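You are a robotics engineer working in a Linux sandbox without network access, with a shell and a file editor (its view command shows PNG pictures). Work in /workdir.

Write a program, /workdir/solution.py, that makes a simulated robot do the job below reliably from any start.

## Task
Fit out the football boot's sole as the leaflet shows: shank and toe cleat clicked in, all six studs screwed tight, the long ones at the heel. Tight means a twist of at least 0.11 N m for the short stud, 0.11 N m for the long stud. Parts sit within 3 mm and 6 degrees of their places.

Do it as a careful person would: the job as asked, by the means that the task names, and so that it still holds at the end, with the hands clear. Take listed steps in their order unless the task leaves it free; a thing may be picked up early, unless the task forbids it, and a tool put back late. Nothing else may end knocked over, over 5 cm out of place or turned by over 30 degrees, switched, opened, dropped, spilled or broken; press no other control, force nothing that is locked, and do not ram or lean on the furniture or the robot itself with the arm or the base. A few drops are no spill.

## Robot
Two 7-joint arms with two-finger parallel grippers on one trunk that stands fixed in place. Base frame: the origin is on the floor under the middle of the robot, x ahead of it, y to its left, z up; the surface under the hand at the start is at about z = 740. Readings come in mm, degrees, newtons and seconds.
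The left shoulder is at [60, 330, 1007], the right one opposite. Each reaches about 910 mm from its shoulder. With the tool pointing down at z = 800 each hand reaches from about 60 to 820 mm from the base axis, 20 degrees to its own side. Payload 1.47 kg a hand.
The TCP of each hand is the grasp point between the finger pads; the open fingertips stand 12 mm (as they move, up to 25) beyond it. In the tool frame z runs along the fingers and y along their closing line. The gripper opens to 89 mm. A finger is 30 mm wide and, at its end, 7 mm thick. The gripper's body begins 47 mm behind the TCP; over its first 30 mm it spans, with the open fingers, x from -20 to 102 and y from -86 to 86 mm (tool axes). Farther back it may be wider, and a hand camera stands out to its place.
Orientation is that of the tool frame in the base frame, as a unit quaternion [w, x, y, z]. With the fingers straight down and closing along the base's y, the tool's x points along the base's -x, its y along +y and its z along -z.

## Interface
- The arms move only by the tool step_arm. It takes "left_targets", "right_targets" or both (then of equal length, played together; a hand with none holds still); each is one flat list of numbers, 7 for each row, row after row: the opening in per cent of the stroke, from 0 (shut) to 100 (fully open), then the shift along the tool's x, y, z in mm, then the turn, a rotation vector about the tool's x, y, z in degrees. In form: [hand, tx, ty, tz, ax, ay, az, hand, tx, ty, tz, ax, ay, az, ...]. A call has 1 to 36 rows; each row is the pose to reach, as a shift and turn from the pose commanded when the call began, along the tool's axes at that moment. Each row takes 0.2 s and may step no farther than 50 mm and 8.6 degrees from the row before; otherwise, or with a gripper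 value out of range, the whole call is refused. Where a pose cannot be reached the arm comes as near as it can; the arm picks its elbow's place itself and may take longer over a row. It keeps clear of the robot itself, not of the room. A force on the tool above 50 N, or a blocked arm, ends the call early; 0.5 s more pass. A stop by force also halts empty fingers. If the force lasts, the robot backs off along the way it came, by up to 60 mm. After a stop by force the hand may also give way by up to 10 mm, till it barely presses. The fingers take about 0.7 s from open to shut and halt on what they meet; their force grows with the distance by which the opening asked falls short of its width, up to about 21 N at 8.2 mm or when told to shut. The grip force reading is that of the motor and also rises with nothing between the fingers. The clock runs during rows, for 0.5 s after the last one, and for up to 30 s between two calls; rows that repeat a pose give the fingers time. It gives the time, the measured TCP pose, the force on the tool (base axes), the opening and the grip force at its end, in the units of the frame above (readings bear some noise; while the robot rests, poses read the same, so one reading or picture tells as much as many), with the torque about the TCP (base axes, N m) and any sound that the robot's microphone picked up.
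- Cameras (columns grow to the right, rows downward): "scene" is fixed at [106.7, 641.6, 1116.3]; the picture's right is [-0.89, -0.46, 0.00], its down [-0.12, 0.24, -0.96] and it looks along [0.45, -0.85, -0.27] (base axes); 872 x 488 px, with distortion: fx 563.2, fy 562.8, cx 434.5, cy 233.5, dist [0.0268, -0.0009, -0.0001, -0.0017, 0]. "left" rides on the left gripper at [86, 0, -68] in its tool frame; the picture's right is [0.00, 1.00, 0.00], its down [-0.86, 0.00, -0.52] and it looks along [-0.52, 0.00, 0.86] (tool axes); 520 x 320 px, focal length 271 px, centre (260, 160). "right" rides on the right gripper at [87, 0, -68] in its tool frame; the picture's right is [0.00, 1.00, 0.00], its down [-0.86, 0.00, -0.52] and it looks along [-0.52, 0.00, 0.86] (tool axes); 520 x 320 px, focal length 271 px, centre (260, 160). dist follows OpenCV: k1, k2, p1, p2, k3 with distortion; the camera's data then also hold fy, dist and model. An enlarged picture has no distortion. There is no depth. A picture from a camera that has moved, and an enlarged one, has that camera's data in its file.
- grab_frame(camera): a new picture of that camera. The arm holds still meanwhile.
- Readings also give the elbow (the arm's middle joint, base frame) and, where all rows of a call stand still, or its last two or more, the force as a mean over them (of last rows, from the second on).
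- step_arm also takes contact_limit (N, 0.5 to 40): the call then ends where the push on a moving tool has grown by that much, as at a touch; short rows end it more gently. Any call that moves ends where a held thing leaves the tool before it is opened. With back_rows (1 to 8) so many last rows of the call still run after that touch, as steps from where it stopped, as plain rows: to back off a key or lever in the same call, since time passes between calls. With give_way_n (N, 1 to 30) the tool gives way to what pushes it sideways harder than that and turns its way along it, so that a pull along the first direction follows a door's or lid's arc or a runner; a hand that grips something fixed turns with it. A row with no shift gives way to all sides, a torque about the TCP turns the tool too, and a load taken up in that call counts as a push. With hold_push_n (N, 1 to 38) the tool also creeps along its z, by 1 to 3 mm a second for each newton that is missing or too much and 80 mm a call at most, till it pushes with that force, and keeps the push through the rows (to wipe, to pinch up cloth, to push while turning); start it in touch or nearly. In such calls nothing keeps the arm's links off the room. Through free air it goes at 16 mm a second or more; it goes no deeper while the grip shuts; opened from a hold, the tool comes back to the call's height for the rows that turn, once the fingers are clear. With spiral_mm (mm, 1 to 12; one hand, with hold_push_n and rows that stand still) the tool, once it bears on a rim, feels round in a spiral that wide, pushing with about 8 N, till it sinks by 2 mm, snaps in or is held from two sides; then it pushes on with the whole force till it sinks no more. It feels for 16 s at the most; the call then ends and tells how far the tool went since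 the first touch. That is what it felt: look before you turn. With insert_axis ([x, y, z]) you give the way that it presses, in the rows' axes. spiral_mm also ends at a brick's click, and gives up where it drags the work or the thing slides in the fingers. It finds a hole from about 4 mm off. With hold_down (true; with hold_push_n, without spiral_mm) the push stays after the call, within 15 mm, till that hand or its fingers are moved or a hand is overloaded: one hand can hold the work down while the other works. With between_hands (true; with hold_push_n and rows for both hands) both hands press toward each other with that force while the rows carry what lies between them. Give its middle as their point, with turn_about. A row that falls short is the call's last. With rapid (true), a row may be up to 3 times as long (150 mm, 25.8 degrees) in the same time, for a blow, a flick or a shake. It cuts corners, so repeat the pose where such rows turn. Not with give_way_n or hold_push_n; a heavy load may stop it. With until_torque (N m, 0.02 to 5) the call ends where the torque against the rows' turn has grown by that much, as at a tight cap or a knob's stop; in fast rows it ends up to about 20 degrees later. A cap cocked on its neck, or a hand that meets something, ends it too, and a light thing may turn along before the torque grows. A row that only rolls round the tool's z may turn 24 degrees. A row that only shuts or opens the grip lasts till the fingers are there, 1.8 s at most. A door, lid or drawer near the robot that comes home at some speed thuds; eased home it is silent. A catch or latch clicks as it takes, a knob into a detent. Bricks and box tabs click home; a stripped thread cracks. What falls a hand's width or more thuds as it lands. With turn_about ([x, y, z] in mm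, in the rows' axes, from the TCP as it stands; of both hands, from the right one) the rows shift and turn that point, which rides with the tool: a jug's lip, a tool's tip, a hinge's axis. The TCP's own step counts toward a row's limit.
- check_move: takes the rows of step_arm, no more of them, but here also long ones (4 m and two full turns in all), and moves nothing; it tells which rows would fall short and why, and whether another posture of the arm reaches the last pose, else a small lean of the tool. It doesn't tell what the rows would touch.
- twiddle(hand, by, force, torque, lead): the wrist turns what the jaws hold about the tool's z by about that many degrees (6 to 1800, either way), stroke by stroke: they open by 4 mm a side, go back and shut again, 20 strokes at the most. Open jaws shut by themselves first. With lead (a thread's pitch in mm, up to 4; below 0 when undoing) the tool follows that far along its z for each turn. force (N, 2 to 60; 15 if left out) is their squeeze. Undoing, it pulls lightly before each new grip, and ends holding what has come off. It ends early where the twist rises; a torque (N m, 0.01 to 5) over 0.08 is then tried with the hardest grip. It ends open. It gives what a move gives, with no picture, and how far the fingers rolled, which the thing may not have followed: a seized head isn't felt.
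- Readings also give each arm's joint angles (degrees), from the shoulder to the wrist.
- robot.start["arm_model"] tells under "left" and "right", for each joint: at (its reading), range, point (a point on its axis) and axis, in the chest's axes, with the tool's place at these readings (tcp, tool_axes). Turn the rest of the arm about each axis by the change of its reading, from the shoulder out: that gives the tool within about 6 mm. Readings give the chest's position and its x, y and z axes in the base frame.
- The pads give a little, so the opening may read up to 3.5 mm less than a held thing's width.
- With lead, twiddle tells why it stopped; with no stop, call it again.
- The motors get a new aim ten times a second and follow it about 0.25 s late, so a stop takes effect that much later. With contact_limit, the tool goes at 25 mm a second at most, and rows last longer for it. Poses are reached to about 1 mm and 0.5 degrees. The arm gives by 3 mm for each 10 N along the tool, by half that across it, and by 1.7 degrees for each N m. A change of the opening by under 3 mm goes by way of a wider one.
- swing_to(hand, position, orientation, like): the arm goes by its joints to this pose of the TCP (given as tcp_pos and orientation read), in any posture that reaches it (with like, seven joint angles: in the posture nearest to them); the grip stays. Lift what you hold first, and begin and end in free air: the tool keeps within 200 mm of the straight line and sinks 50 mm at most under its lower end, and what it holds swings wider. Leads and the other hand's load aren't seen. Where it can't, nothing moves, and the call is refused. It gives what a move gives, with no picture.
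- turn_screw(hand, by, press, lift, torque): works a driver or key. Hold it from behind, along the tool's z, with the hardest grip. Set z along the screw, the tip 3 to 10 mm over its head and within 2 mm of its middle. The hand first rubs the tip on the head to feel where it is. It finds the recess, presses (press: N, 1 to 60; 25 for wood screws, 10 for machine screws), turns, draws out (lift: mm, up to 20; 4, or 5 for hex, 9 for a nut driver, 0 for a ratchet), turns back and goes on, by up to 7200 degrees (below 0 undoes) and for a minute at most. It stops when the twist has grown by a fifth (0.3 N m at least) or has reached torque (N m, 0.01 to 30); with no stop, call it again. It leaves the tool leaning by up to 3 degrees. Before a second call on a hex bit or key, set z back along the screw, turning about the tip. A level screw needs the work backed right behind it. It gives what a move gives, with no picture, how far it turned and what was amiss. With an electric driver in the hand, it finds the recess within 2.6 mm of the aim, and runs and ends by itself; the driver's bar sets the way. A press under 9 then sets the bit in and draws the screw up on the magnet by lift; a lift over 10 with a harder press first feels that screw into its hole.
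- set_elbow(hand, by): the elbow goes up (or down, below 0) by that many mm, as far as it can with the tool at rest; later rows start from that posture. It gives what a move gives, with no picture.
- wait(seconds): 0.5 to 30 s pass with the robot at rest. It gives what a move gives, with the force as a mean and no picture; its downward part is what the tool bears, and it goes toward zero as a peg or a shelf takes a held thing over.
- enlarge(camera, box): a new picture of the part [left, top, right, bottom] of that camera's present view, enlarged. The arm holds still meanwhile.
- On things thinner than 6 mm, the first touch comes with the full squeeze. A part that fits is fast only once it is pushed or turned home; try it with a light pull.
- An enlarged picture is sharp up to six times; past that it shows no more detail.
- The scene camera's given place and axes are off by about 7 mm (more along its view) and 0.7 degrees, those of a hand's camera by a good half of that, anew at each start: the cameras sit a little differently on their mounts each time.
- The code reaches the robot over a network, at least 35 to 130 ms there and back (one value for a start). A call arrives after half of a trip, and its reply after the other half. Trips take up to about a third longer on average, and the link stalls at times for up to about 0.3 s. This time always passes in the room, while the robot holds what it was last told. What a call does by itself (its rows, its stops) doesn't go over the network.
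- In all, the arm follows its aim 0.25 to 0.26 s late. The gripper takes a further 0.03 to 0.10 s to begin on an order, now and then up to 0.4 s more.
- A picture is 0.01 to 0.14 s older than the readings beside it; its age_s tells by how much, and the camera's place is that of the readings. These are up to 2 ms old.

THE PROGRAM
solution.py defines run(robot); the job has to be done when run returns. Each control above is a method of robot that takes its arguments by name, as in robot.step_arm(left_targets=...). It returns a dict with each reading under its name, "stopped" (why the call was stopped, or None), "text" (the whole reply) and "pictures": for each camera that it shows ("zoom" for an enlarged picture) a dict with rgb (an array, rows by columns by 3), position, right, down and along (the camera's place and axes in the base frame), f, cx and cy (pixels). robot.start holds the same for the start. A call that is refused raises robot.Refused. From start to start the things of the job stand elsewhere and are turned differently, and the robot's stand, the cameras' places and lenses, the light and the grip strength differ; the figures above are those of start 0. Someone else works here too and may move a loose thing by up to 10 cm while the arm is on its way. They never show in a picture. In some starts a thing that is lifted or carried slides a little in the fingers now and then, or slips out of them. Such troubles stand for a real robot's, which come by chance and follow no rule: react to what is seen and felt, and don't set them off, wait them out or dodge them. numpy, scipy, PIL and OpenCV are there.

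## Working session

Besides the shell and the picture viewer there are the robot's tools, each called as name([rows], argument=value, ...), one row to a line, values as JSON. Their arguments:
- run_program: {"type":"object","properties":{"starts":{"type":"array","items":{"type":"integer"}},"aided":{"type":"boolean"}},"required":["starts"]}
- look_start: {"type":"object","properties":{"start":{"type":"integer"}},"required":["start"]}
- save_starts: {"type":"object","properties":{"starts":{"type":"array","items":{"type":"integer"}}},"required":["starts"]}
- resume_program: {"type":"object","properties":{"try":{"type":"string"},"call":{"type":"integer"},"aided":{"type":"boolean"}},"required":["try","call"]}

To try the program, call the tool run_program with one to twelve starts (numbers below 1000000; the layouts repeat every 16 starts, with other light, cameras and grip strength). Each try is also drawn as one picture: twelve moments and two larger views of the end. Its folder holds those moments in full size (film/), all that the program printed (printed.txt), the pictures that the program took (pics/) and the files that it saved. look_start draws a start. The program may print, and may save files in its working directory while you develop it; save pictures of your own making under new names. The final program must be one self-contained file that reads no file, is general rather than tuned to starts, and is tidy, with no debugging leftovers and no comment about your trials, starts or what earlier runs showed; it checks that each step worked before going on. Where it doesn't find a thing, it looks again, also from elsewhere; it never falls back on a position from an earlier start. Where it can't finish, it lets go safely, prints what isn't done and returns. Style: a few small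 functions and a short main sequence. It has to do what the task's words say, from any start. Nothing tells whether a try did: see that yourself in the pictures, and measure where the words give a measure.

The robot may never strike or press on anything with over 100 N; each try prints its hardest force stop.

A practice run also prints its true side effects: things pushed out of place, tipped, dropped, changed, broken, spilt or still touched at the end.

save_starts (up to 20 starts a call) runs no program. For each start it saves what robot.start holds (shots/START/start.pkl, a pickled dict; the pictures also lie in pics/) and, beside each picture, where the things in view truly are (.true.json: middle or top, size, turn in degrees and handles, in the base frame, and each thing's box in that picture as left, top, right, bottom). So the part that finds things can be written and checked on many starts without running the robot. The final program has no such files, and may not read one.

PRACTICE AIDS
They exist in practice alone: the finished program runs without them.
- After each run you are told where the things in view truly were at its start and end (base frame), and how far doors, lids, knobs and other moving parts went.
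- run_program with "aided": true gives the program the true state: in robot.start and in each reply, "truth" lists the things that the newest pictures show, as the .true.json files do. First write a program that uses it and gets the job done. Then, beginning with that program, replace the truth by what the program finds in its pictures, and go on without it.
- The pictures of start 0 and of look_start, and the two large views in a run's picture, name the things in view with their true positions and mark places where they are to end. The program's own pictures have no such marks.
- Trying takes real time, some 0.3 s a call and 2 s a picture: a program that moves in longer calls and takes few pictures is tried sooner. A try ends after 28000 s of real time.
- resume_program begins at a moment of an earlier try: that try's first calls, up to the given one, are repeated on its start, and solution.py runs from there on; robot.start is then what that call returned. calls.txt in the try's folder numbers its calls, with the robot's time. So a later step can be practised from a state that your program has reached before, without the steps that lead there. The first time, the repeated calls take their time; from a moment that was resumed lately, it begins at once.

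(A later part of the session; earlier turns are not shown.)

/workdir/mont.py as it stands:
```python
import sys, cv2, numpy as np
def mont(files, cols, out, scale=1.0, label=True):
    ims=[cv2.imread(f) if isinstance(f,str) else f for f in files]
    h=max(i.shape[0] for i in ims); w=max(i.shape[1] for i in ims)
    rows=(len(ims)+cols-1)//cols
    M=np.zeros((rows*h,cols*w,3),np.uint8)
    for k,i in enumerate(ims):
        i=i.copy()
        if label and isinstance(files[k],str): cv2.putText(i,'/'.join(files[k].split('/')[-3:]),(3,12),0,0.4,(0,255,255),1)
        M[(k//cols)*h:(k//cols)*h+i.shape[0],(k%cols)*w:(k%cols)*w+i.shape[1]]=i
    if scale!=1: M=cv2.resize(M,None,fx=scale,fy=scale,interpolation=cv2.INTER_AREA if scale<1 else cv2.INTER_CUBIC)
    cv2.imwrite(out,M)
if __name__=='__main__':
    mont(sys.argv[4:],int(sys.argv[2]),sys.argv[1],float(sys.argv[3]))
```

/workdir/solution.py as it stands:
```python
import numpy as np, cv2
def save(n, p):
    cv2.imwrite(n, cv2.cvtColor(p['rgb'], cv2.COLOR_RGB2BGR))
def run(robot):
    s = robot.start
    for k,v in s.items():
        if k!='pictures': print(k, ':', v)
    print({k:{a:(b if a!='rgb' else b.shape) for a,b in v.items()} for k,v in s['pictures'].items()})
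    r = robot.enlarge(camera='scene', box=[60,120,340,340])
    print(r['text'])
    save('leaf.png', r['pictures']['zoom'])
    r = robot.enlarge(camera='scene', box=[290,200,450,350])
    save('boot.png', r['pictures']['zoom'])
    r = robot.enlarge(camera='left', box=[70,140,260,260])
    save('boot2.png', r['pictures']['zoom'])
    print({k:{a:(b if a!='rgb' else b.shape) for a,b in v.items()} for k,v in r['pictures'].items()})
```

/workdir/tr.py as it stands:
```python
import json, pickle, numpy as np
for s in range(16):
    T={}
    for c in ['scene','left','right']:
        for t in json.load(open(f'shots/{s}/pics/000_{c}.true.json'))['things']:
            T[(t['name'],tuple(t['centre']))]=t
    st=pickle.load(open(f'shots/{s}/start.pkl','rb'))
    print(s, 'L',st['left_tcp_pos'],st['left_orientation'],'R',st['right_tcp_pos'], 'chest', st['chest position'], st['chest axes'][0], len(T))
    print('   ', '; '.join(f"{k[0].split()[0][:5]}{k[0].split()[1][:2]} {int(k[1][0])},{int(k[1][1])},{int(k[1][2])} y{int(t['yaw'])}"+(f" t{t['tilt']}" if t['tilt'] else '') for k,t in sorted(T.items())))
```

View /workdir/m2.png

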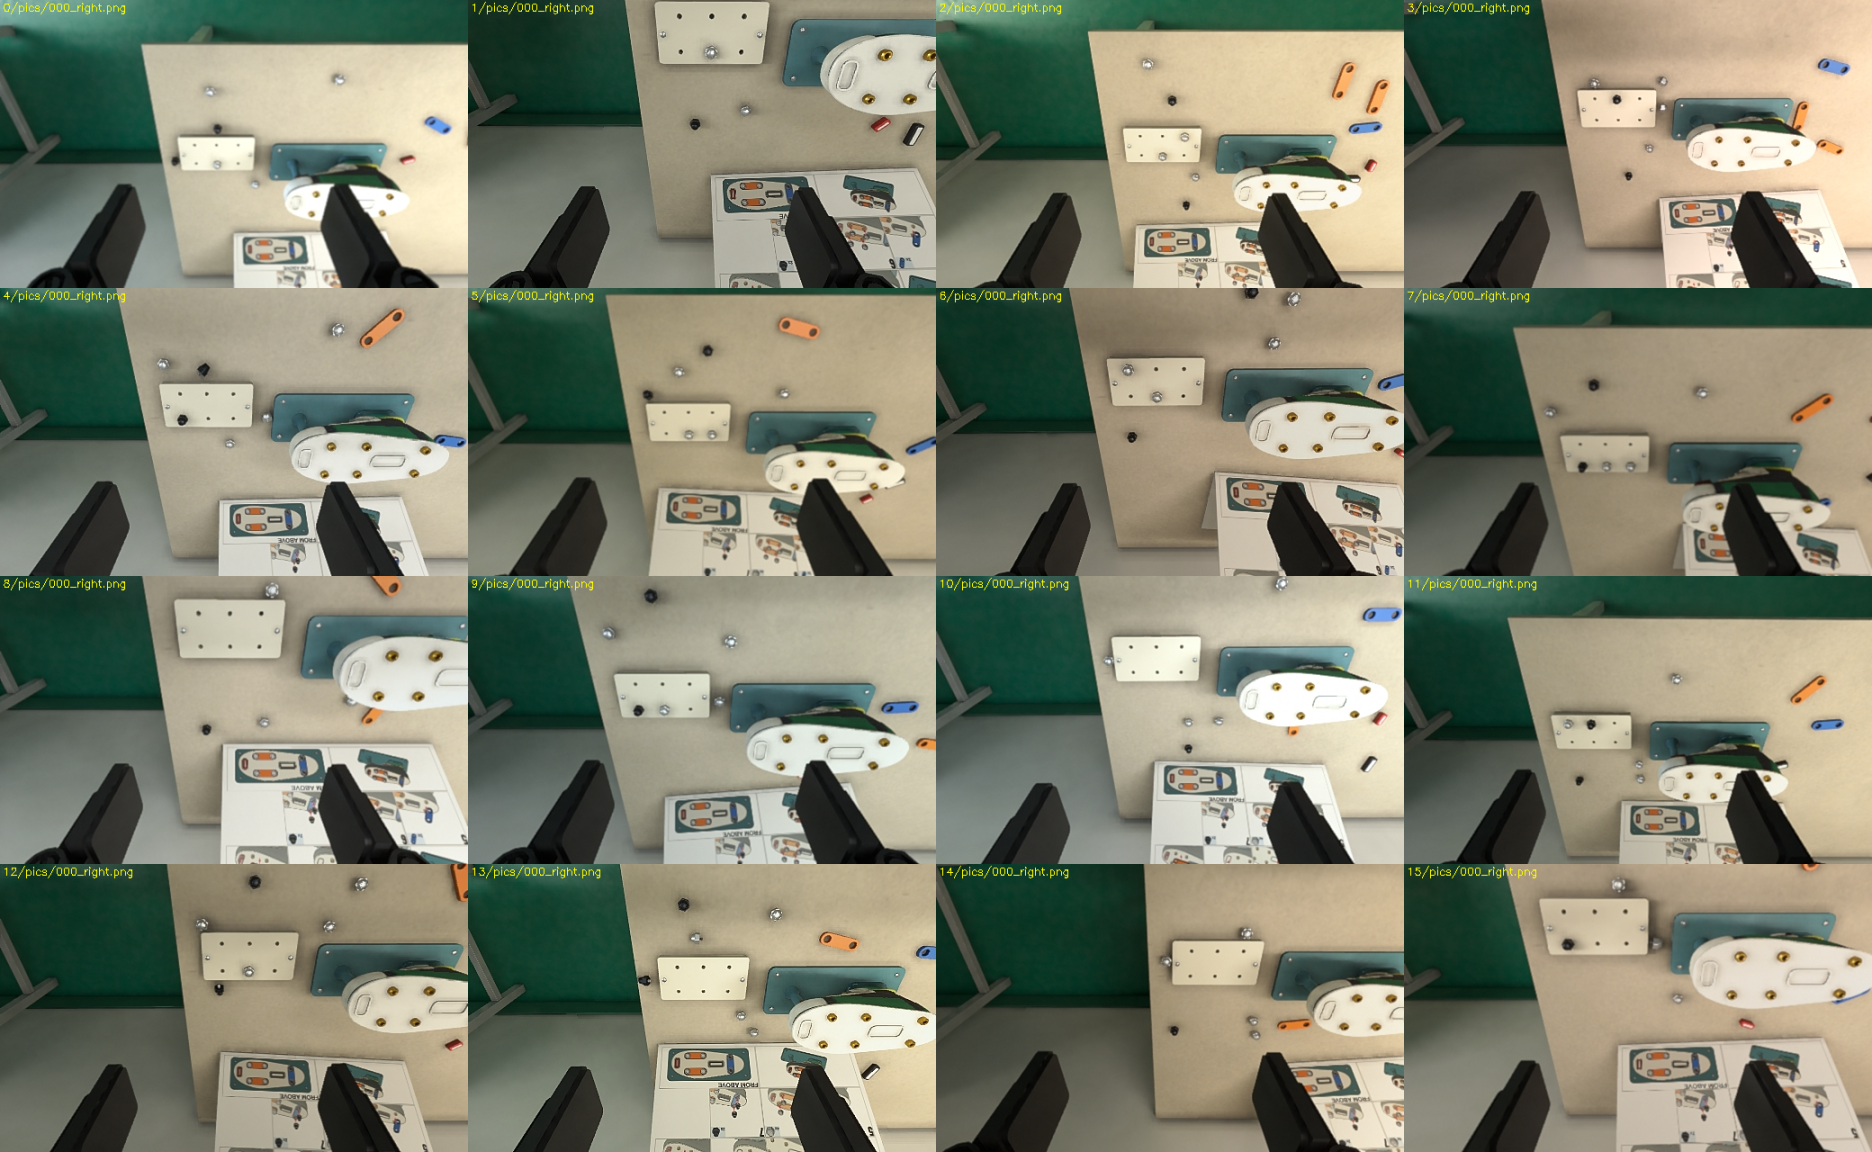

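```bash
cd /workdir; sed -i 's/{k\[0\].split()\[1\]\[:2\]}/{k[0].split()[-1][:2]}/' tr.py; python3 tr.py | tail -16
```

```text
8 L [405.0, 223.9, 1057.0] [0.001, -0.001, 1.0, 0.0] R [430.3, -170.6, 1068.9] chest [0.1, -0.0, 1006.9] [1.0, 0.0004, 0.0] 12
    archsh 552,396,746 y6; forefra 343,40,744 y-129; forefra 557,97,744 y155; heelbr 431,303,744 y-70; leaflle 730,21,873 y-90; longst 255,-118,752 y-48; longst 597,-221,752 y-162; shortst 253,-187,750 y50; shortst 361,-115,750 y-141; shortst 537,43,750 y-12; shortst 582,-111,750 y-74; toecl 536,308,747 y7
9 L [384.9, 72.2, 1055.0] [0.0, -0.001, 1.0, 0.0] R [414.9, -205.4, 1070.0] chest [0.0, 0.2, 1006.9] [1.0, 0.0004, 0.0] 11
    archsh 448,214,746 y-109; forefra 468,304,744 y-137; forefra 626,258,744 y81; heelbr 542,155,744 y-87; longst 358,-281,752 y-81; longst 539,-321,762 y-5; shortst 410,-351,750 y136; shortst 422,-163,750 y45; shortst 526,-177,750 y32; shortst 539,-275,760 y-39; toecl 706,10,747 y166
10 L [331.4, 208.7, 1138.1] [0.0, -0.001, 1.0, 0.0] R [361.0, -151.3, 1145.2] chest [-0.0, 0.1, 1007.0] [1.0, 0.0004, 0.0] 11
    archsh 683,339,746 y171; forefra 367,381,744 y-150; forefra 562,124,744 y9; heelbr 340,221,744 y-90; longst 256,-154,752 y99; longst 628,-108,752 y9; shortst 292,32,750 y-95; shortst 418,-266,750 y109; shortst 554,-44,750 y96; shortst 557,-110,750 y140; toecl 551,307,747 y-103
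11 L [373.6, 116.6, 1104.8] [0.0, 0.0, 1.0, 0.0] R [368.2, -133.5, 1106.5] chest [0.0, 0.1, 1007.2] [1.0, 0.0004, 0.0] 11
    archsh 661,194,746 y109; forefra 472,196,744 y-39; forefra 716,9,744 y178; heelbr 549,265,744 y-85; longst 541,-225,762 y-22; longst 706,-270,752 y55; shortst 449,-60,750 y-39; shortst 541,-271,760 y-73; shortst 657,-128,750 y-92; shortst 703,-123,750 y53; toecl 696,131,747 y-146
12 L [426.2, 180.8, 1080.8] [0.0, -0.001, 1.0, 0.0] R [414.6, -205.4, 1090.1] chest [-0.0, -0.2, 1007.2] [1.0, 0.0004, 0.0] 11
    archsh 610,307,746 y-166; forefra 347,145,744 y-144; forefra 585,212,744 y-150; heelbr 413,229,744 y-113; longst 350,-169,752 y76; longst 529,-228,749 y-62 t106; shortst 353,-10,750 y-120; shortst 411,-252,750 y-105; shortst 415,-46,750 y-8; shortst 489,-175,760 y-39; toecl 666,278,747 y39
13 L [382.3, 84.0, 1149.7] [0.0, -0.001, 1.0, 0.0] R [367.3, -281.2, 1098.0] chest [-0.1, -0.3, 1007.1] [1.0, 0.0004, 0.0] 11
    archsh 709,123,746 y159; forefra 333,176,744 y-58; forefra 399,-41,744 y-103; heelbr 419,135,744 y-95; longst 339,-306,752 y101; longst 470,-382,749 y-20 t106; shortst 354,-159,750 y25; shortst 392,-286,748 y175 t90; shortst 547,-198,750 y-172; shortst 589,-168,750 y41; toecl 562,185,747 y-106
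14 L [390.0, 35.1, 1087.7] [0.0, -0.001, 1.0, 0.0] R [436.8, -412.2, 1108.9] chest [0.0, 0.0, 1007.2] [1.0, 0.0004, 0.0] 11
    archsh 656,45,746 y75; forefra 361,36,744 y17; forefra 657,-140,744 y97; heelbr 588,107,744 y-121; longst 344,-242,752 y9; longst 670,-399,752 y-40; shortst 461,-277,750 y-55; shortst 512,-416,750 y-111; shortst 645,-232,750 y-89; shortst 683,-219,750 y-96; toecl 666,-18,747 y-111
15 L [380.9, 90.3, 1102.1] [0.0, 0.0, 1.0, 0.0] R [413.4, -207.8, 1074.1] chest [-0.1, 0.0, 1006.8] [1.0, 0.0004, 0.0] 12
    archsh 581,322,746 y115; forefra 306,41,744 y-25; forefra 364,242,744 y170; heelbr 535,178,744 y-62; leaflle 741,-38,873 y-87; longst 243,-287,752 y-83; longst 439,-321,762 y-5; shortst 309,-257,750 y-128; shortst 355,-238,750 y-149; shortst 440,-182,748 y-7 t90; shortst 543,-138,750 y109; toecl 600,3,747 y-20
```

```bash
cd /workdir; mkdir -p dev; cat > dev/lib0.py <<'EOF'
import time, pickle
import numpy as np, cv2
from scipy.spatial.transform import Rotation as Rot

def down(yaw, pitch=0.0):
    return Rot.from_euler('z', yaw, degrees=True).as_matrix() @ np.diag([-1., 1, -1]) @ Rot.from_euler('y', pitch, degrees=True).as_matrix()

def save(n, p):
    cv2.imwrite(n + '.png', cv2.cvtColor(p['rgb'], cv2.COLOR_RGB2BGR))

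class Arm:
    def __init__(s, robot, side):
        s.robot, s.side, s.grip = robot, side, 100.
        s.take(robot.start); s.grip = min(100, s.gap / .89); s.log = []
    def take(s, r):
        s.r = r
        if s.side + '_tcp_pos' not in r: return r
        s.pos = np.array(r[s.side + '_tcp_pos'], float)
        w, x, y, z = r[s.side + '_orientation']
        s.R = Rot.from_quat([x, y, z, w]).as_matrix()
        s.gap = r[s.side + '_finger_gap']; s.force = np.array(r[s.side + '_force']); s.q = r[s.side + '_joint angles']
        return r
    def rows(s, rows, **kw):
        return s.take(s.robot.step_arm(**{s.side + '_targets': [float(v) for v in np.ravel(rows)]}, **kw))
    def go(s, pos=None, R=None, grip=None, step=45, hold=0, **kw):
        pos = s.pos if pos is None else np.array(pos, float)
        R = s.R if R is None else R
        if grip is not None: s.grip = grip
        d = s.R.T @ (pos - s.pos); w = Rot.from_matrix(s.R.T @ R).as_rotvec(degrees=True)
        n = int(max(1, np.ceil(np.linalg.norm(d) / step), np.ceil(np.linalg.norm(w) / 8.4)))
        return s.rows([[s.grip, *(d * min(k, n) / n), *(w * min(k, n) / n)] for k in range(1, n + 1 + hold)], **kw)
    def zoom(s, name, target, half, cam=None):
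        cam = cam or s.side
        p = s.robot.grab_frame(camera=cam)['pictures'][cam]
        save(name + '_w', p)
        d = np.array(target) - p['position']; z = d @ p['along']
        u, v = p['cx'] + p['f'] * (d @ p['right']) / z, p['cy'] + p['f'] * (d @ p['down']) / z
        H, W = p['rgb'].shape[:2]
        h = half * p['f'] / z
        box = [max(0, u - h * W / H), max(0, v - h), min(W, u + h * W / H), min(H, v + h)]
        r = s.robot.enlarge(camera=cam, box=[int(round(b)) for b in box])
        save(name, r['pictures']['zoom'])
        pickle.dump(dict(wide=p, zoom=r['pictures']['zoom'], pos=s.pos, R=s.R), open(name + '.pkl', 'wb'))
        return r
EOF
cat > dev/e1.py <<'EOF'
def run(robot):
    L = Arm(robot, 'left'); Rr = Arm(robot, 'right')
    t=time.time()
    r = L.go([600, -60, 1000], down(0)); print(r['text'], list(r['pictures'].keys()), time.time()-t)
    B=[570,-70,870]
    L.zoom('b0', B, 80)
    r = L.go([640, -60, 1030], down(0, 0)); 
    L.zoom('b1', B, 80)
    r = L.go([590, 10, 1000], down(0, 25)); print(L.pos, L.q)
    L.zoom('b2', B, 80)
    r = L.go([590, 10, 1000], down(0, 0)); print(L.pos, L.q)
    r = L.go([585, 130, 960], down(30, 0)); print(L.pos, L.q)
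    L.zoom('cleat', [585,101,747], 25)
    r = L.go([690, 130, 900], down(30, 0)); print(L.pos, L.q)
    L.zoom('shank', [697,108,746], 30)
    r = L.go([501, 160, 900], down(30, 0)); print(L.pos, L.q)
    L.zoom('bridge', [501,135,744], 30)
    r = L.go([522, 222, 850], down(90, 0)); print(L.pos, L.q)
    L.zoom('rail', [522,222,744], 30)
    r = L.go([400, 300, 850], down(60, 0)); print(L.pos, L.q)
    L.zoom('g100', L.pos+[0,0,90], 130, 'scene')
    r = L.go(grip=20, hold=4)
    L.zoom('g20', L.pos+[0,0,90], 130, 'scene')
    r = L.go([400, 300, 850], down(150, 0)); print(L.pos, L.q)
    L.zoom('g20b', L.pos+[0,0,90], 130, 'scene')
    r = Rr.go([440, -332, 830], down(-10, 0)); print(Rr.pos, Rr.q)
    Rr.zoom('short', [427,-332,750], 20)
    Rr.zoom('long', [505,-322,752], 20)
    print(r['truth'])
    r = robot.check_move(right_targets=[100,0,0,-50,0,0,0, 100,0,0,-50,0,0,-100, 100,-800,0,0,0,0,0]); print(r)
EOF
cat dev/lib0.py dev/e1.py > solution.py
```

```text
(no output)
```

run_program(starts=[0], aided=true)

```text
start 0: the program ran to its end; ended at 26 s after 37 calls; force stops 0; side effects: none; picture: runs/003_start0/film.png
truly, at the start (base frame, mm): forefoot rail middle [761.0, 55.0, 744.0], turned 154.0 degrees; forefoot rail middle [522.0, 222.0, 744.0], turned 22.0 degrees; heel bridge middle [501.0, 135.0, 744.0], turned -116.0 degrees; arch shank middle [697.0, 108.0, 746.0], turned 98.0 degrees; toe cleat middle [585.0, 101.0, 747.0], turned 21.0 degrees; short stud middle [405.0, -94.0, 750.0], turned 161.0 degrees; short stud middle [427.0, -332.0, 750.0], turned -177.0 degrees; short stud middle [655.0, -237.0, 750.0], turned 120.0 degrees; short stud middle [589.0, -325.0, 760.0], turned -39.0 degrees; long stud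 middle [505.0, -322.0, 752.0], turned 131.0 degrees; long stud middle [585.0, -418.0, 752.0], turned -113.0 degrees
truly, at the end (base frame, mm): forefoot rail middle [761.0, 55.0, 744.0], turned 154.0 degrees; forefoot rail middle [522.0, 222.0, 744.0], turned 22.0 degrees; heel bridge middle [501.0, 135.0, 744.0], turned -116.0 degrees; arch shank middle [697.0, 108.0, 746.0], turned 98.0 degrees; toe cleat middle [585.0, 101.0, 747.0], turned 21.0 degrees; short stud middle [405.0, -94.0, 750.0], turned 161.0 degrees; short stud middle [427.0, -332.0, 750.0], turned -177.0 degrees; short stud middle [589.0, -325.0, 760.0], turned -39.0 degrees; long stud middle [505.0, -322.0, 752.0], turned 131.0 degrees; long stud middle [585.0, -418.0, 752.0], turned -113.0 degrees
 'centre': [427.0, -332.0, 750.0], 'size': [20.0, 17.0, 20.0], 'yaw': -177.0, 'tilt': 0, 'foot_top_z': [740.0, 759.0]}, {'name': 'short stud', 'centre': [655.0, -237.0, 750.0], 'size': [20.0, 17.0, 20.0], 'yaw': 120.0, 'tilt': 0, 'foot_top_z': [740.0, 759.0]}, {'name': 'short stud', 'centre': [589.0, -325.0, 760.0], 'size': [20.0, 17.0, 20.0], 'yaw': -39.0, 'tilt': 0, 'foot_top_z': [750.0, 770.0]}, {'name': 'long stud', 'centre': [505.0, -322.0, 752.0], 'size': [20.0, 17.0, 24.0], 'yaw': 131.0, 'tilt': 0, 'foot_top_z': [740.0, 763.0]}, {'name': 'long stud', 'centre': [585.0, -418.0, 752.0], 'size': [20.0, 17.0, 24.0], 'yaw': -113.0, 'tilt': 0, 'foot_top_z': [740.0, 763.0]}]
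{'stopped': None, 'text': 'right hand would fall short: row 2, 3 (row 2: joint 2, 7 at its end (1 is at the shoulder); short by 2.0 mm and 36.0 degrees; no clear posture reaches the last pose from here)', 'right hand would fall short': 'row 2, 3 (row 2: joint 2, 7 at its end (1 is at the shoulder); short by 2.0 mm and 36.0 degrees; no clear posture reaches the last pose from here)', 'truth': [{'name': 'forefoot rail', 'centre': [761.0, 55.0, 744.0], 'size': [69.0, 21.0, 8.0], 'yaw': 154.0, 'tilt': 0, 'foot_top_z': [740.0, 748.0]}, {'name': 'forefoot rail', 'centre': [522.0, 222.0, 744.0], 'size': [69.0, 21.0, 8.0], 'yaw': 22.0, 'tilt': 0, 'foot_top_z': [740.0, 748.0]}, {'name': 'heel bridge', 'centre': [501.0, 135.0, 744.0], 'size': [62.0, 21.0, 8.0], 'yaw': -116.0, 'tilt': 0, 'foot_top_z': [740.0, 748.0]}, {'name': 'arch shank', 'centre': [697.0, 108.0, 746.0], 'size': [44.0, 16.0, 12.0], 'yaw': 98.0, 'tilt': 0, 'foot_top_z': [740.0, 752.0]}, {'name': 'toe cleat', 'centre': [585.0, 101.0, 747.0], 'size': [12.0, 28.0, 14.0], 'yaw': 21.0, 'tilt': 0, 'foot_top_z': [740.0, 754.0]}, {'name': 'short stud', 'centre': [405.0, -94.0, 750.0], 'size': [20.0, 17.0, 20.0], 'yaw': 161.0, 'tilt': 0, 'foot_top_z': [740.0, 759.0]}, {'name': 'short stud', 'centre': [427.0, -332.0, 750.0], 'size': [20.0, 17.0, 20.0], 'yaw': -177.0, 'tilt': 0, 'foot_top_z': [740.0, 759.0]}, {'name': 'short stud', 'centre': [589.0, -325.0, 760.0], 'size': [20.0, 17.0, 20.0], 'yaw': -39.0, 'tilt': 0, 'foot_top_z': [750.0, 770.0]}, {'name': 'long stud', 'centre': [505.0, -322.0, 752.0], 'size': [20.0, 17.0, 24.0], 'yaw': 131.0, 'tilt': 0, 'foot_top_z': [740.0, 763.0]}, {'name': 'long stud', 'centre': [585.0, -418.0, 752.0], 'size': [20.0, 17.0, 24.0], 'yaw': -113.0, 'tilt': 0, 'foot_top_z': [740.0, 763.0]}],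 'pictures': {}}
```

```bash
cd /workdir; cat runs/002_start0/printed.txt | cut -c1-1500; ls runs/002_start0/pics | wc -l; cd runs/002_start0; python3 ../../mont.py ../../m1.png 3 1 b0_w.png b0.png b1.png b2.png cleat.png shank.png bridge.png rail.png short.png long.png short_w.png rail_w.png;  python3 ../../mont.py ../../m2.png 2 1 g100.png g20.png g20b.png g20b_w.png
```

```text
0cat: runs/002_start0/printed.txt: No such file or directory
ls: cannot access 'runs/002_start0/pics': No such file or directory
bash: cd: runs/002_start0: No such file or directory
python3.13: can't open file '/workdir/../../mont.py': [Errno 2] No such file or directory
python3.13: can't open file '/workdir/../../mont.py': [Errno 2] No such file or directory
```

```bash
cd /workdir; grep -v "^\[{'name\|^{'stopped" runs/003_start0/printed.txt | cut -c1-600; ls runs/003_start0/pics | wc -l; cd runs/003_start0; python3 ../../mont.py ../../m1.png 3 1 b0_w.png b0.png b1.png b2.png cleat.png shank.png bridge.png rail.png short.png long.png short_w.png rail_w.png;  python3 ../../mont.py ../../m2.png 2 1 g100.png g20.png g20b.png g20b_w.png
```

```text
clock: 2.6
left_tcp_pos: [599.4, -59.0, 1002.4]
left_orientation: [0.0, -0.001, 1.0, 0.0]
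left_force: [-0.4, -0.5, 0.3]
left_wrist_torque: [-0.01, -0.01, -0.02]
left_finger_gap: 88.7
left_grip_force: 0.0
left_joint angles: [33.9, 45.4, 4.2, 45.3, -3.0, 89.4, -143.0]
left_elbow: [262.4, 187.1, 1177.7]
right_tcp_pos: [359.8, -291.0, 1119.2]
right_orientation: [0.001, -0.001, 1.0, 0.001]
right_force: [-0.3, -0.6, -0.3]
right_wrist_torque: [-0.01, 0.0, 0.0]
right_finger_gap: 88.9
right_grip_force: 0.0
right_joint angles: [75.1, -50.0, -37.7, 119.5, -28.6, 102.0, -138.0]
right_elbow: [39.8, -530.7, 1227.2]
left joints allow a turn about the tool's z of: [30.0, -330.0]
chest position: [0.1, -0.2, 1007.2]
chest axes: [[1.0, 0.0, 0.0], [0.0, 1.0, 0.0], [0.0, 0.0, 1.0]] [] 1.961379051208496
[ 608.2  -55.8 1008.1] [34.3, 54.0, 2.3, 29.0, -1.3, 97.9, -144.5]
[590.9  10.9 998.4] [29.3, 30.0, 2.5, 71.1, -1.4, 78.8, -148.3]
[583.4 130.2 960.2] [23.6, 17.8, -3.3, 95.3, 1.3, 67.0, -130.1]
[693.3 131.3 899.6] [20.4, 43.3, -4.9, 65.8, 3.7, 71.1, -134.5]
[498.5 158.4 902.6] [24.2, 4.3, -2.9, 123.2, 0.3, 52.1, -129.0]
[523.1 222.2 846.8] [22.0, 10.8, -9.0, 125.2, 2.0, 44.4, -78.0]
[398.5 300.3 850.1] [20.9, -14.6, -16.4, 152.9, -5.8, 41.2, -110.8]
[401.8 298.9 851.2] [9.3, -13.5, -4.3, 152.2, -1.6, 41.2, -23.6]
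[ 440.8 -331.4  828.6] [87.0, -42.8, -86.1, 141.6, -53.7, 57.0, -130.9]
54
```

View /workdir/m1.png

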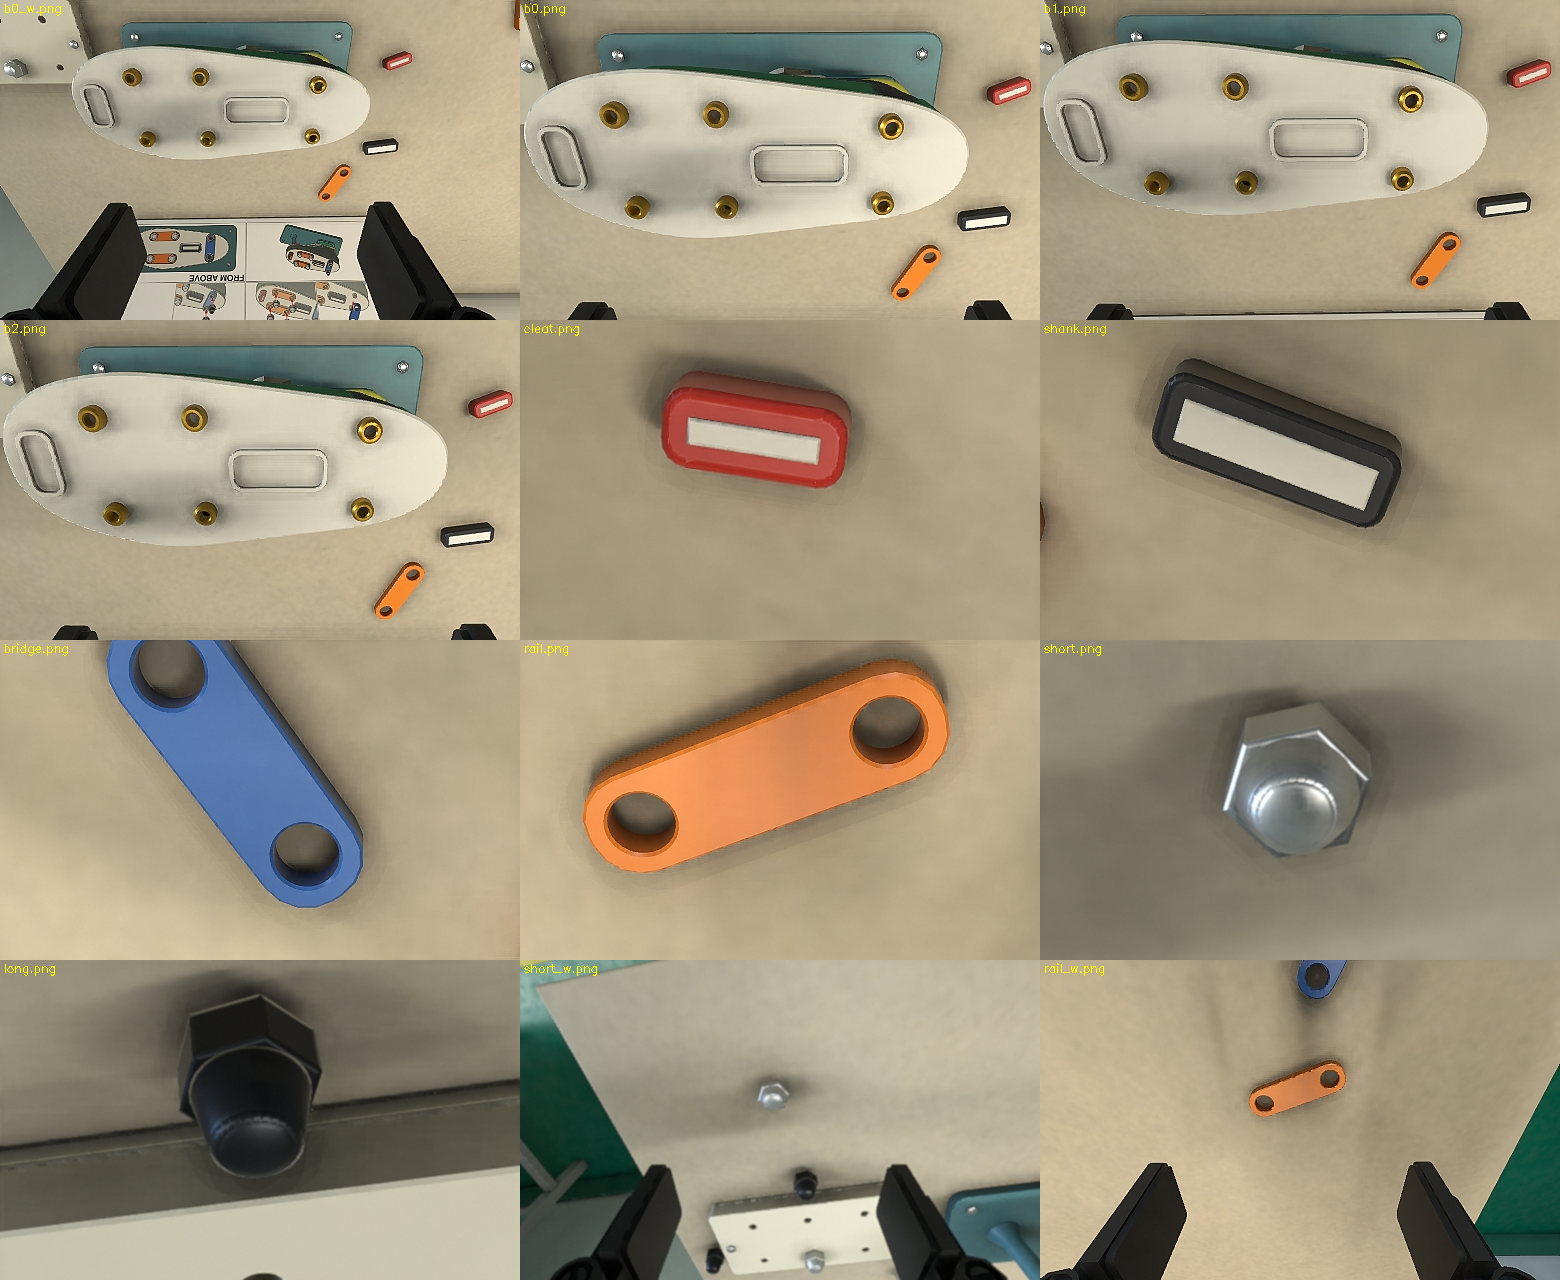

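View /workdir/m2.png

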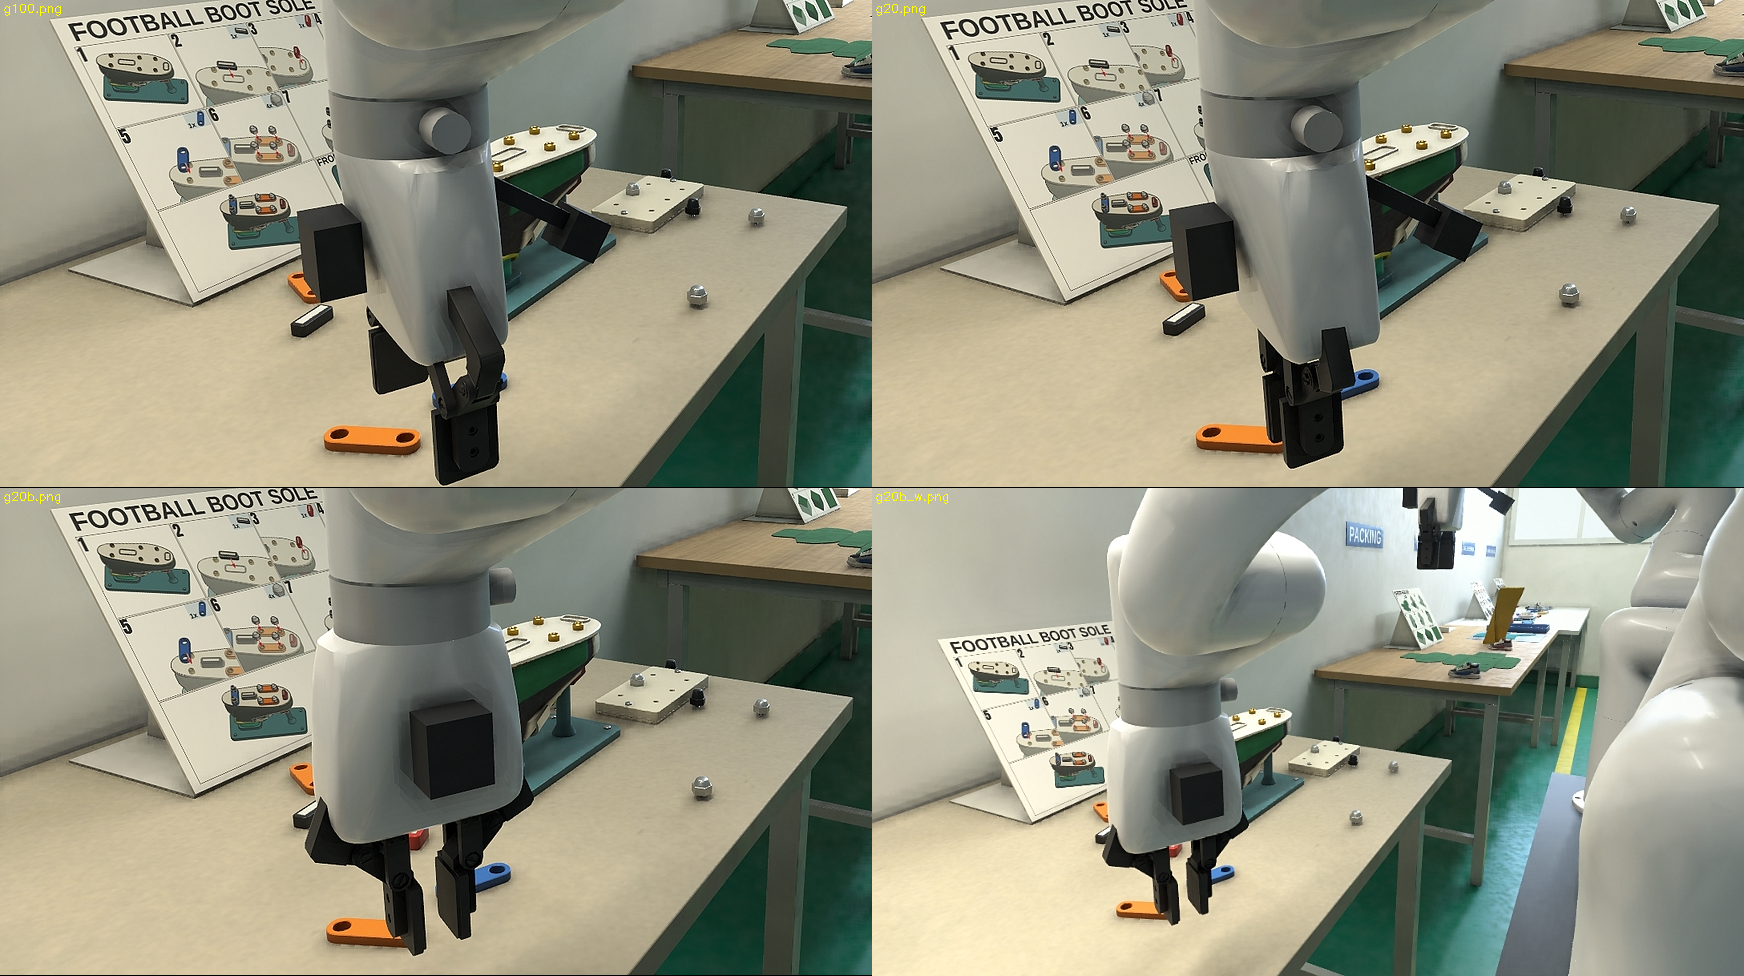

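```bash
cd /workdir; cat > dev/u.py <<'EOF'
import pickle, json, numpy as np, cv2, glob, sys
from scipy.spatial.transform import Rotation as Rot
np.set_printoptions(precision=2, suppress=True, linewidth=200)
sys.path.insert(0,'/workdir')
from mont import mont
def proj(p, X):
    d=np.asarray(X,float)-p['position']; z=d@p['along']
    return np.stack([p['cx']+p['f']*(d@p['right'])/z, p['cy']+p['f']*(d@p['down'])/z],-1)
def back(p, uv, z):
    uv=np.atleast_2d(uv).astype(float)
    r=p['along']+(uv[:,:1]-p['cx'])/p['f']*p['right']+(uv[:,1:]-p['cy'])/p['f']*p['down']
    return p['position']+r*((z-p['position'][2])/r[:,2:])
def truth(s):
    T={}
    for c in ['scene','left','right']:
        for t in json.load(open(f'/workdir/shots/{s}/pics/000_{c}.true.json'))['things']:
            T[(t['name'],tuple(t['centre']))]=t
    return list(T.values())
def start(s): return pickle.load(open(f'/workdir/shots/{s}/start.pkl','rb'))
EOF
cat > dev/t1.py <<'EOF'
from u import *
for s in [0,1]:
  st=start(s)
  for side in ['left','right']:
    m=st['arm_model'][side]
    P=np.array(m['point']);A=np.array(m['axis']);q=np.radians(m['at'])
    # bring to zero
    T=np.eye(4); Ts=[]
    for i in range(7):
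        Ts.append(T.copy())
        R=Rot.from_rotvec(-q[i]*A[i]/np.linalg.norm(A[i])).as_matrix(); M=np.eye(4); M[:3,:3]=R; M[:3,3]=P[i]-R@P[i]; T=T@M
    print(side, m['range'])
    for i in range(7): print('  ',Ts[i][:3,:3]@P[i]+Ts[i][:3,3], Ts[i][:3,:3]@A[i])
    print('  tcp',T[:3,:3]@m['tcp']+T[:3,3], (T[:3,:3]@np.array(m['tool_axes']).T).T.ravel())
# orthographic views
ims=[]
for s in range(16):
    st=start(s)
    out=np.zeros((300,450,3),np.uint8)
    for cam in ['left','right']:
        p=st['pictures'][cam]
        X,Y=np.meshgrid(np.arange(300)*1.0+380, np.arange(450)*1.0-225,indexing='ij')
        uv=proj(p,np.stack([X,Y,X*0+875],-1)).astype(np.float32)
        im=cv2.remap(p['rgb'][...,::-1],uv[...,0],uv[...,1],cv2.INTER_LINEAR)
        out=np.maximum(out,im)
    for x in range(400,700,50): cv2.putText(out,str(x),(0,x-380),0,.35,(0,0,255)); cv2.line(out,(0,x-380),(450,x-380),(0,0,255))
    for y in range(-200,225,50): cv2.putText(out,str(y),(y+225,10),0,.35,(0,0,255)); cv2.line(out,(y+225,0),(y+225,300),(0,0,255))
    cv2.putText(out,str(s),(400,290),0,.7,(0,255,255),2)
    ims.append(out)
mont(ims,4,'/workdir/m1.png')
EOF
cd dev; python3 t1.py
```

```text
left [[-175.0, 175.0], [-116.0, 118.0], [-175.0, 175.0], [-3.0, 181.0], [-175.0, 175.0], [-95.0, 178.0], [-175.0, 175.0]]
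   [ 60. 330.   0.] [ 0.  0. -1.]
   [ 60. 330.   0.] [-0.  1.  0.]
   [ 60.   330.05 293.01] [-0. -0. -1.]
   [112.56 330.   292.95] [-0.  1. -0.]
   [ 35.09 330.04 635.44] [-0. -0. -1.]
   [ 35.09 330.04 635.44] [-0.  1. -0.]
   [-40.85 330.   732.37] [-0. -0. -1.]
  tcp [-40.79 329.98 882.17] [-1. -0.  0.  0. -1.  0.  0.  0.  1.]
right [[-175.0, 175.0], [-116.0, 118.0], [-175.0, 175.0], [-3.0, 181.0], [-175.0, 175.0], [-95.0, 178.0], [-175.0, 175.0]]
   [  60. -330.    0.] [0. 0. 1.]
   [  60. -330.    0.] [0. 1. 0.]
   [  59.93 -329.98  292.99] [-0.  0.  1.]
   [ 112.47 -329.94  293.  ] [-0.  1. -0.]
   [  34.99 -329.99  635.48] [-0.  0.  1.]
   [  34.99 -329.99  635.48] [-0.  1. -0.]
   [ -41.09 -329.97  732.47] [-0.  0.  1.]
  tcp [ -41.11 -329.95  882.27] [-1. -0. -0.  0. -1.  0. -0.  0.  1.]
left [[-175.0, 175.0], [-116.0, 118.0], [-175.0, 175.0], [-3.0, 181.0], [-175.0, 175.0], [-95.0, 178.0], [-175.0, 175.0]]
   [ 60. 330.   0.] [ 0.  0. -1.]
   [ 60. 330.   0.] [-0.  1.  0.]
   [ 60.05 330.   293.01] [-0. -0. -1.]
   [112.49 329.98 293.  ] [0. 1. 0.]
   [ 35.01 330.01 635.57] [-0.  0. -1.]
   [ 35.01 330.01 635.57] [ 0.  1. -0.]
   [-40.88 330.05 732.57] [-0. -0. -1.]
  tcp [-40.85 330.15 882.37] [-1.  0.  0. -0. -1.  0.  0.  0.  1.]
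right [[-175.0, 175.0], [-116.0, 118.0], [-175.0, 175.0], [-3.0, 181.0], [-175.0, 175.0], [-95.0, 178.0], [-175.0, 175.0]]
   [  60. -330.    0.] [0. 0. 1.]
   [  60. -330.    0.] [-0.  1.  0.]
   [  59.99 -329.95  293.03] [-0. -0.  1.]
   [ 112.53 -330.05  293.01] [0. 1. 0.]
   [  35.04 -330.03  635.51] [-0.  0.  1.]
   [  35.04 -330.03  635.51] [ 0.  1. -0.]
   [ -40.97 -329.98  732.46] [0. 0. 1.]
  tcp [ -41.   -330.01  882.26] [-1.  0.  0. -0. -1.  0.  0.  0.  1.]
```

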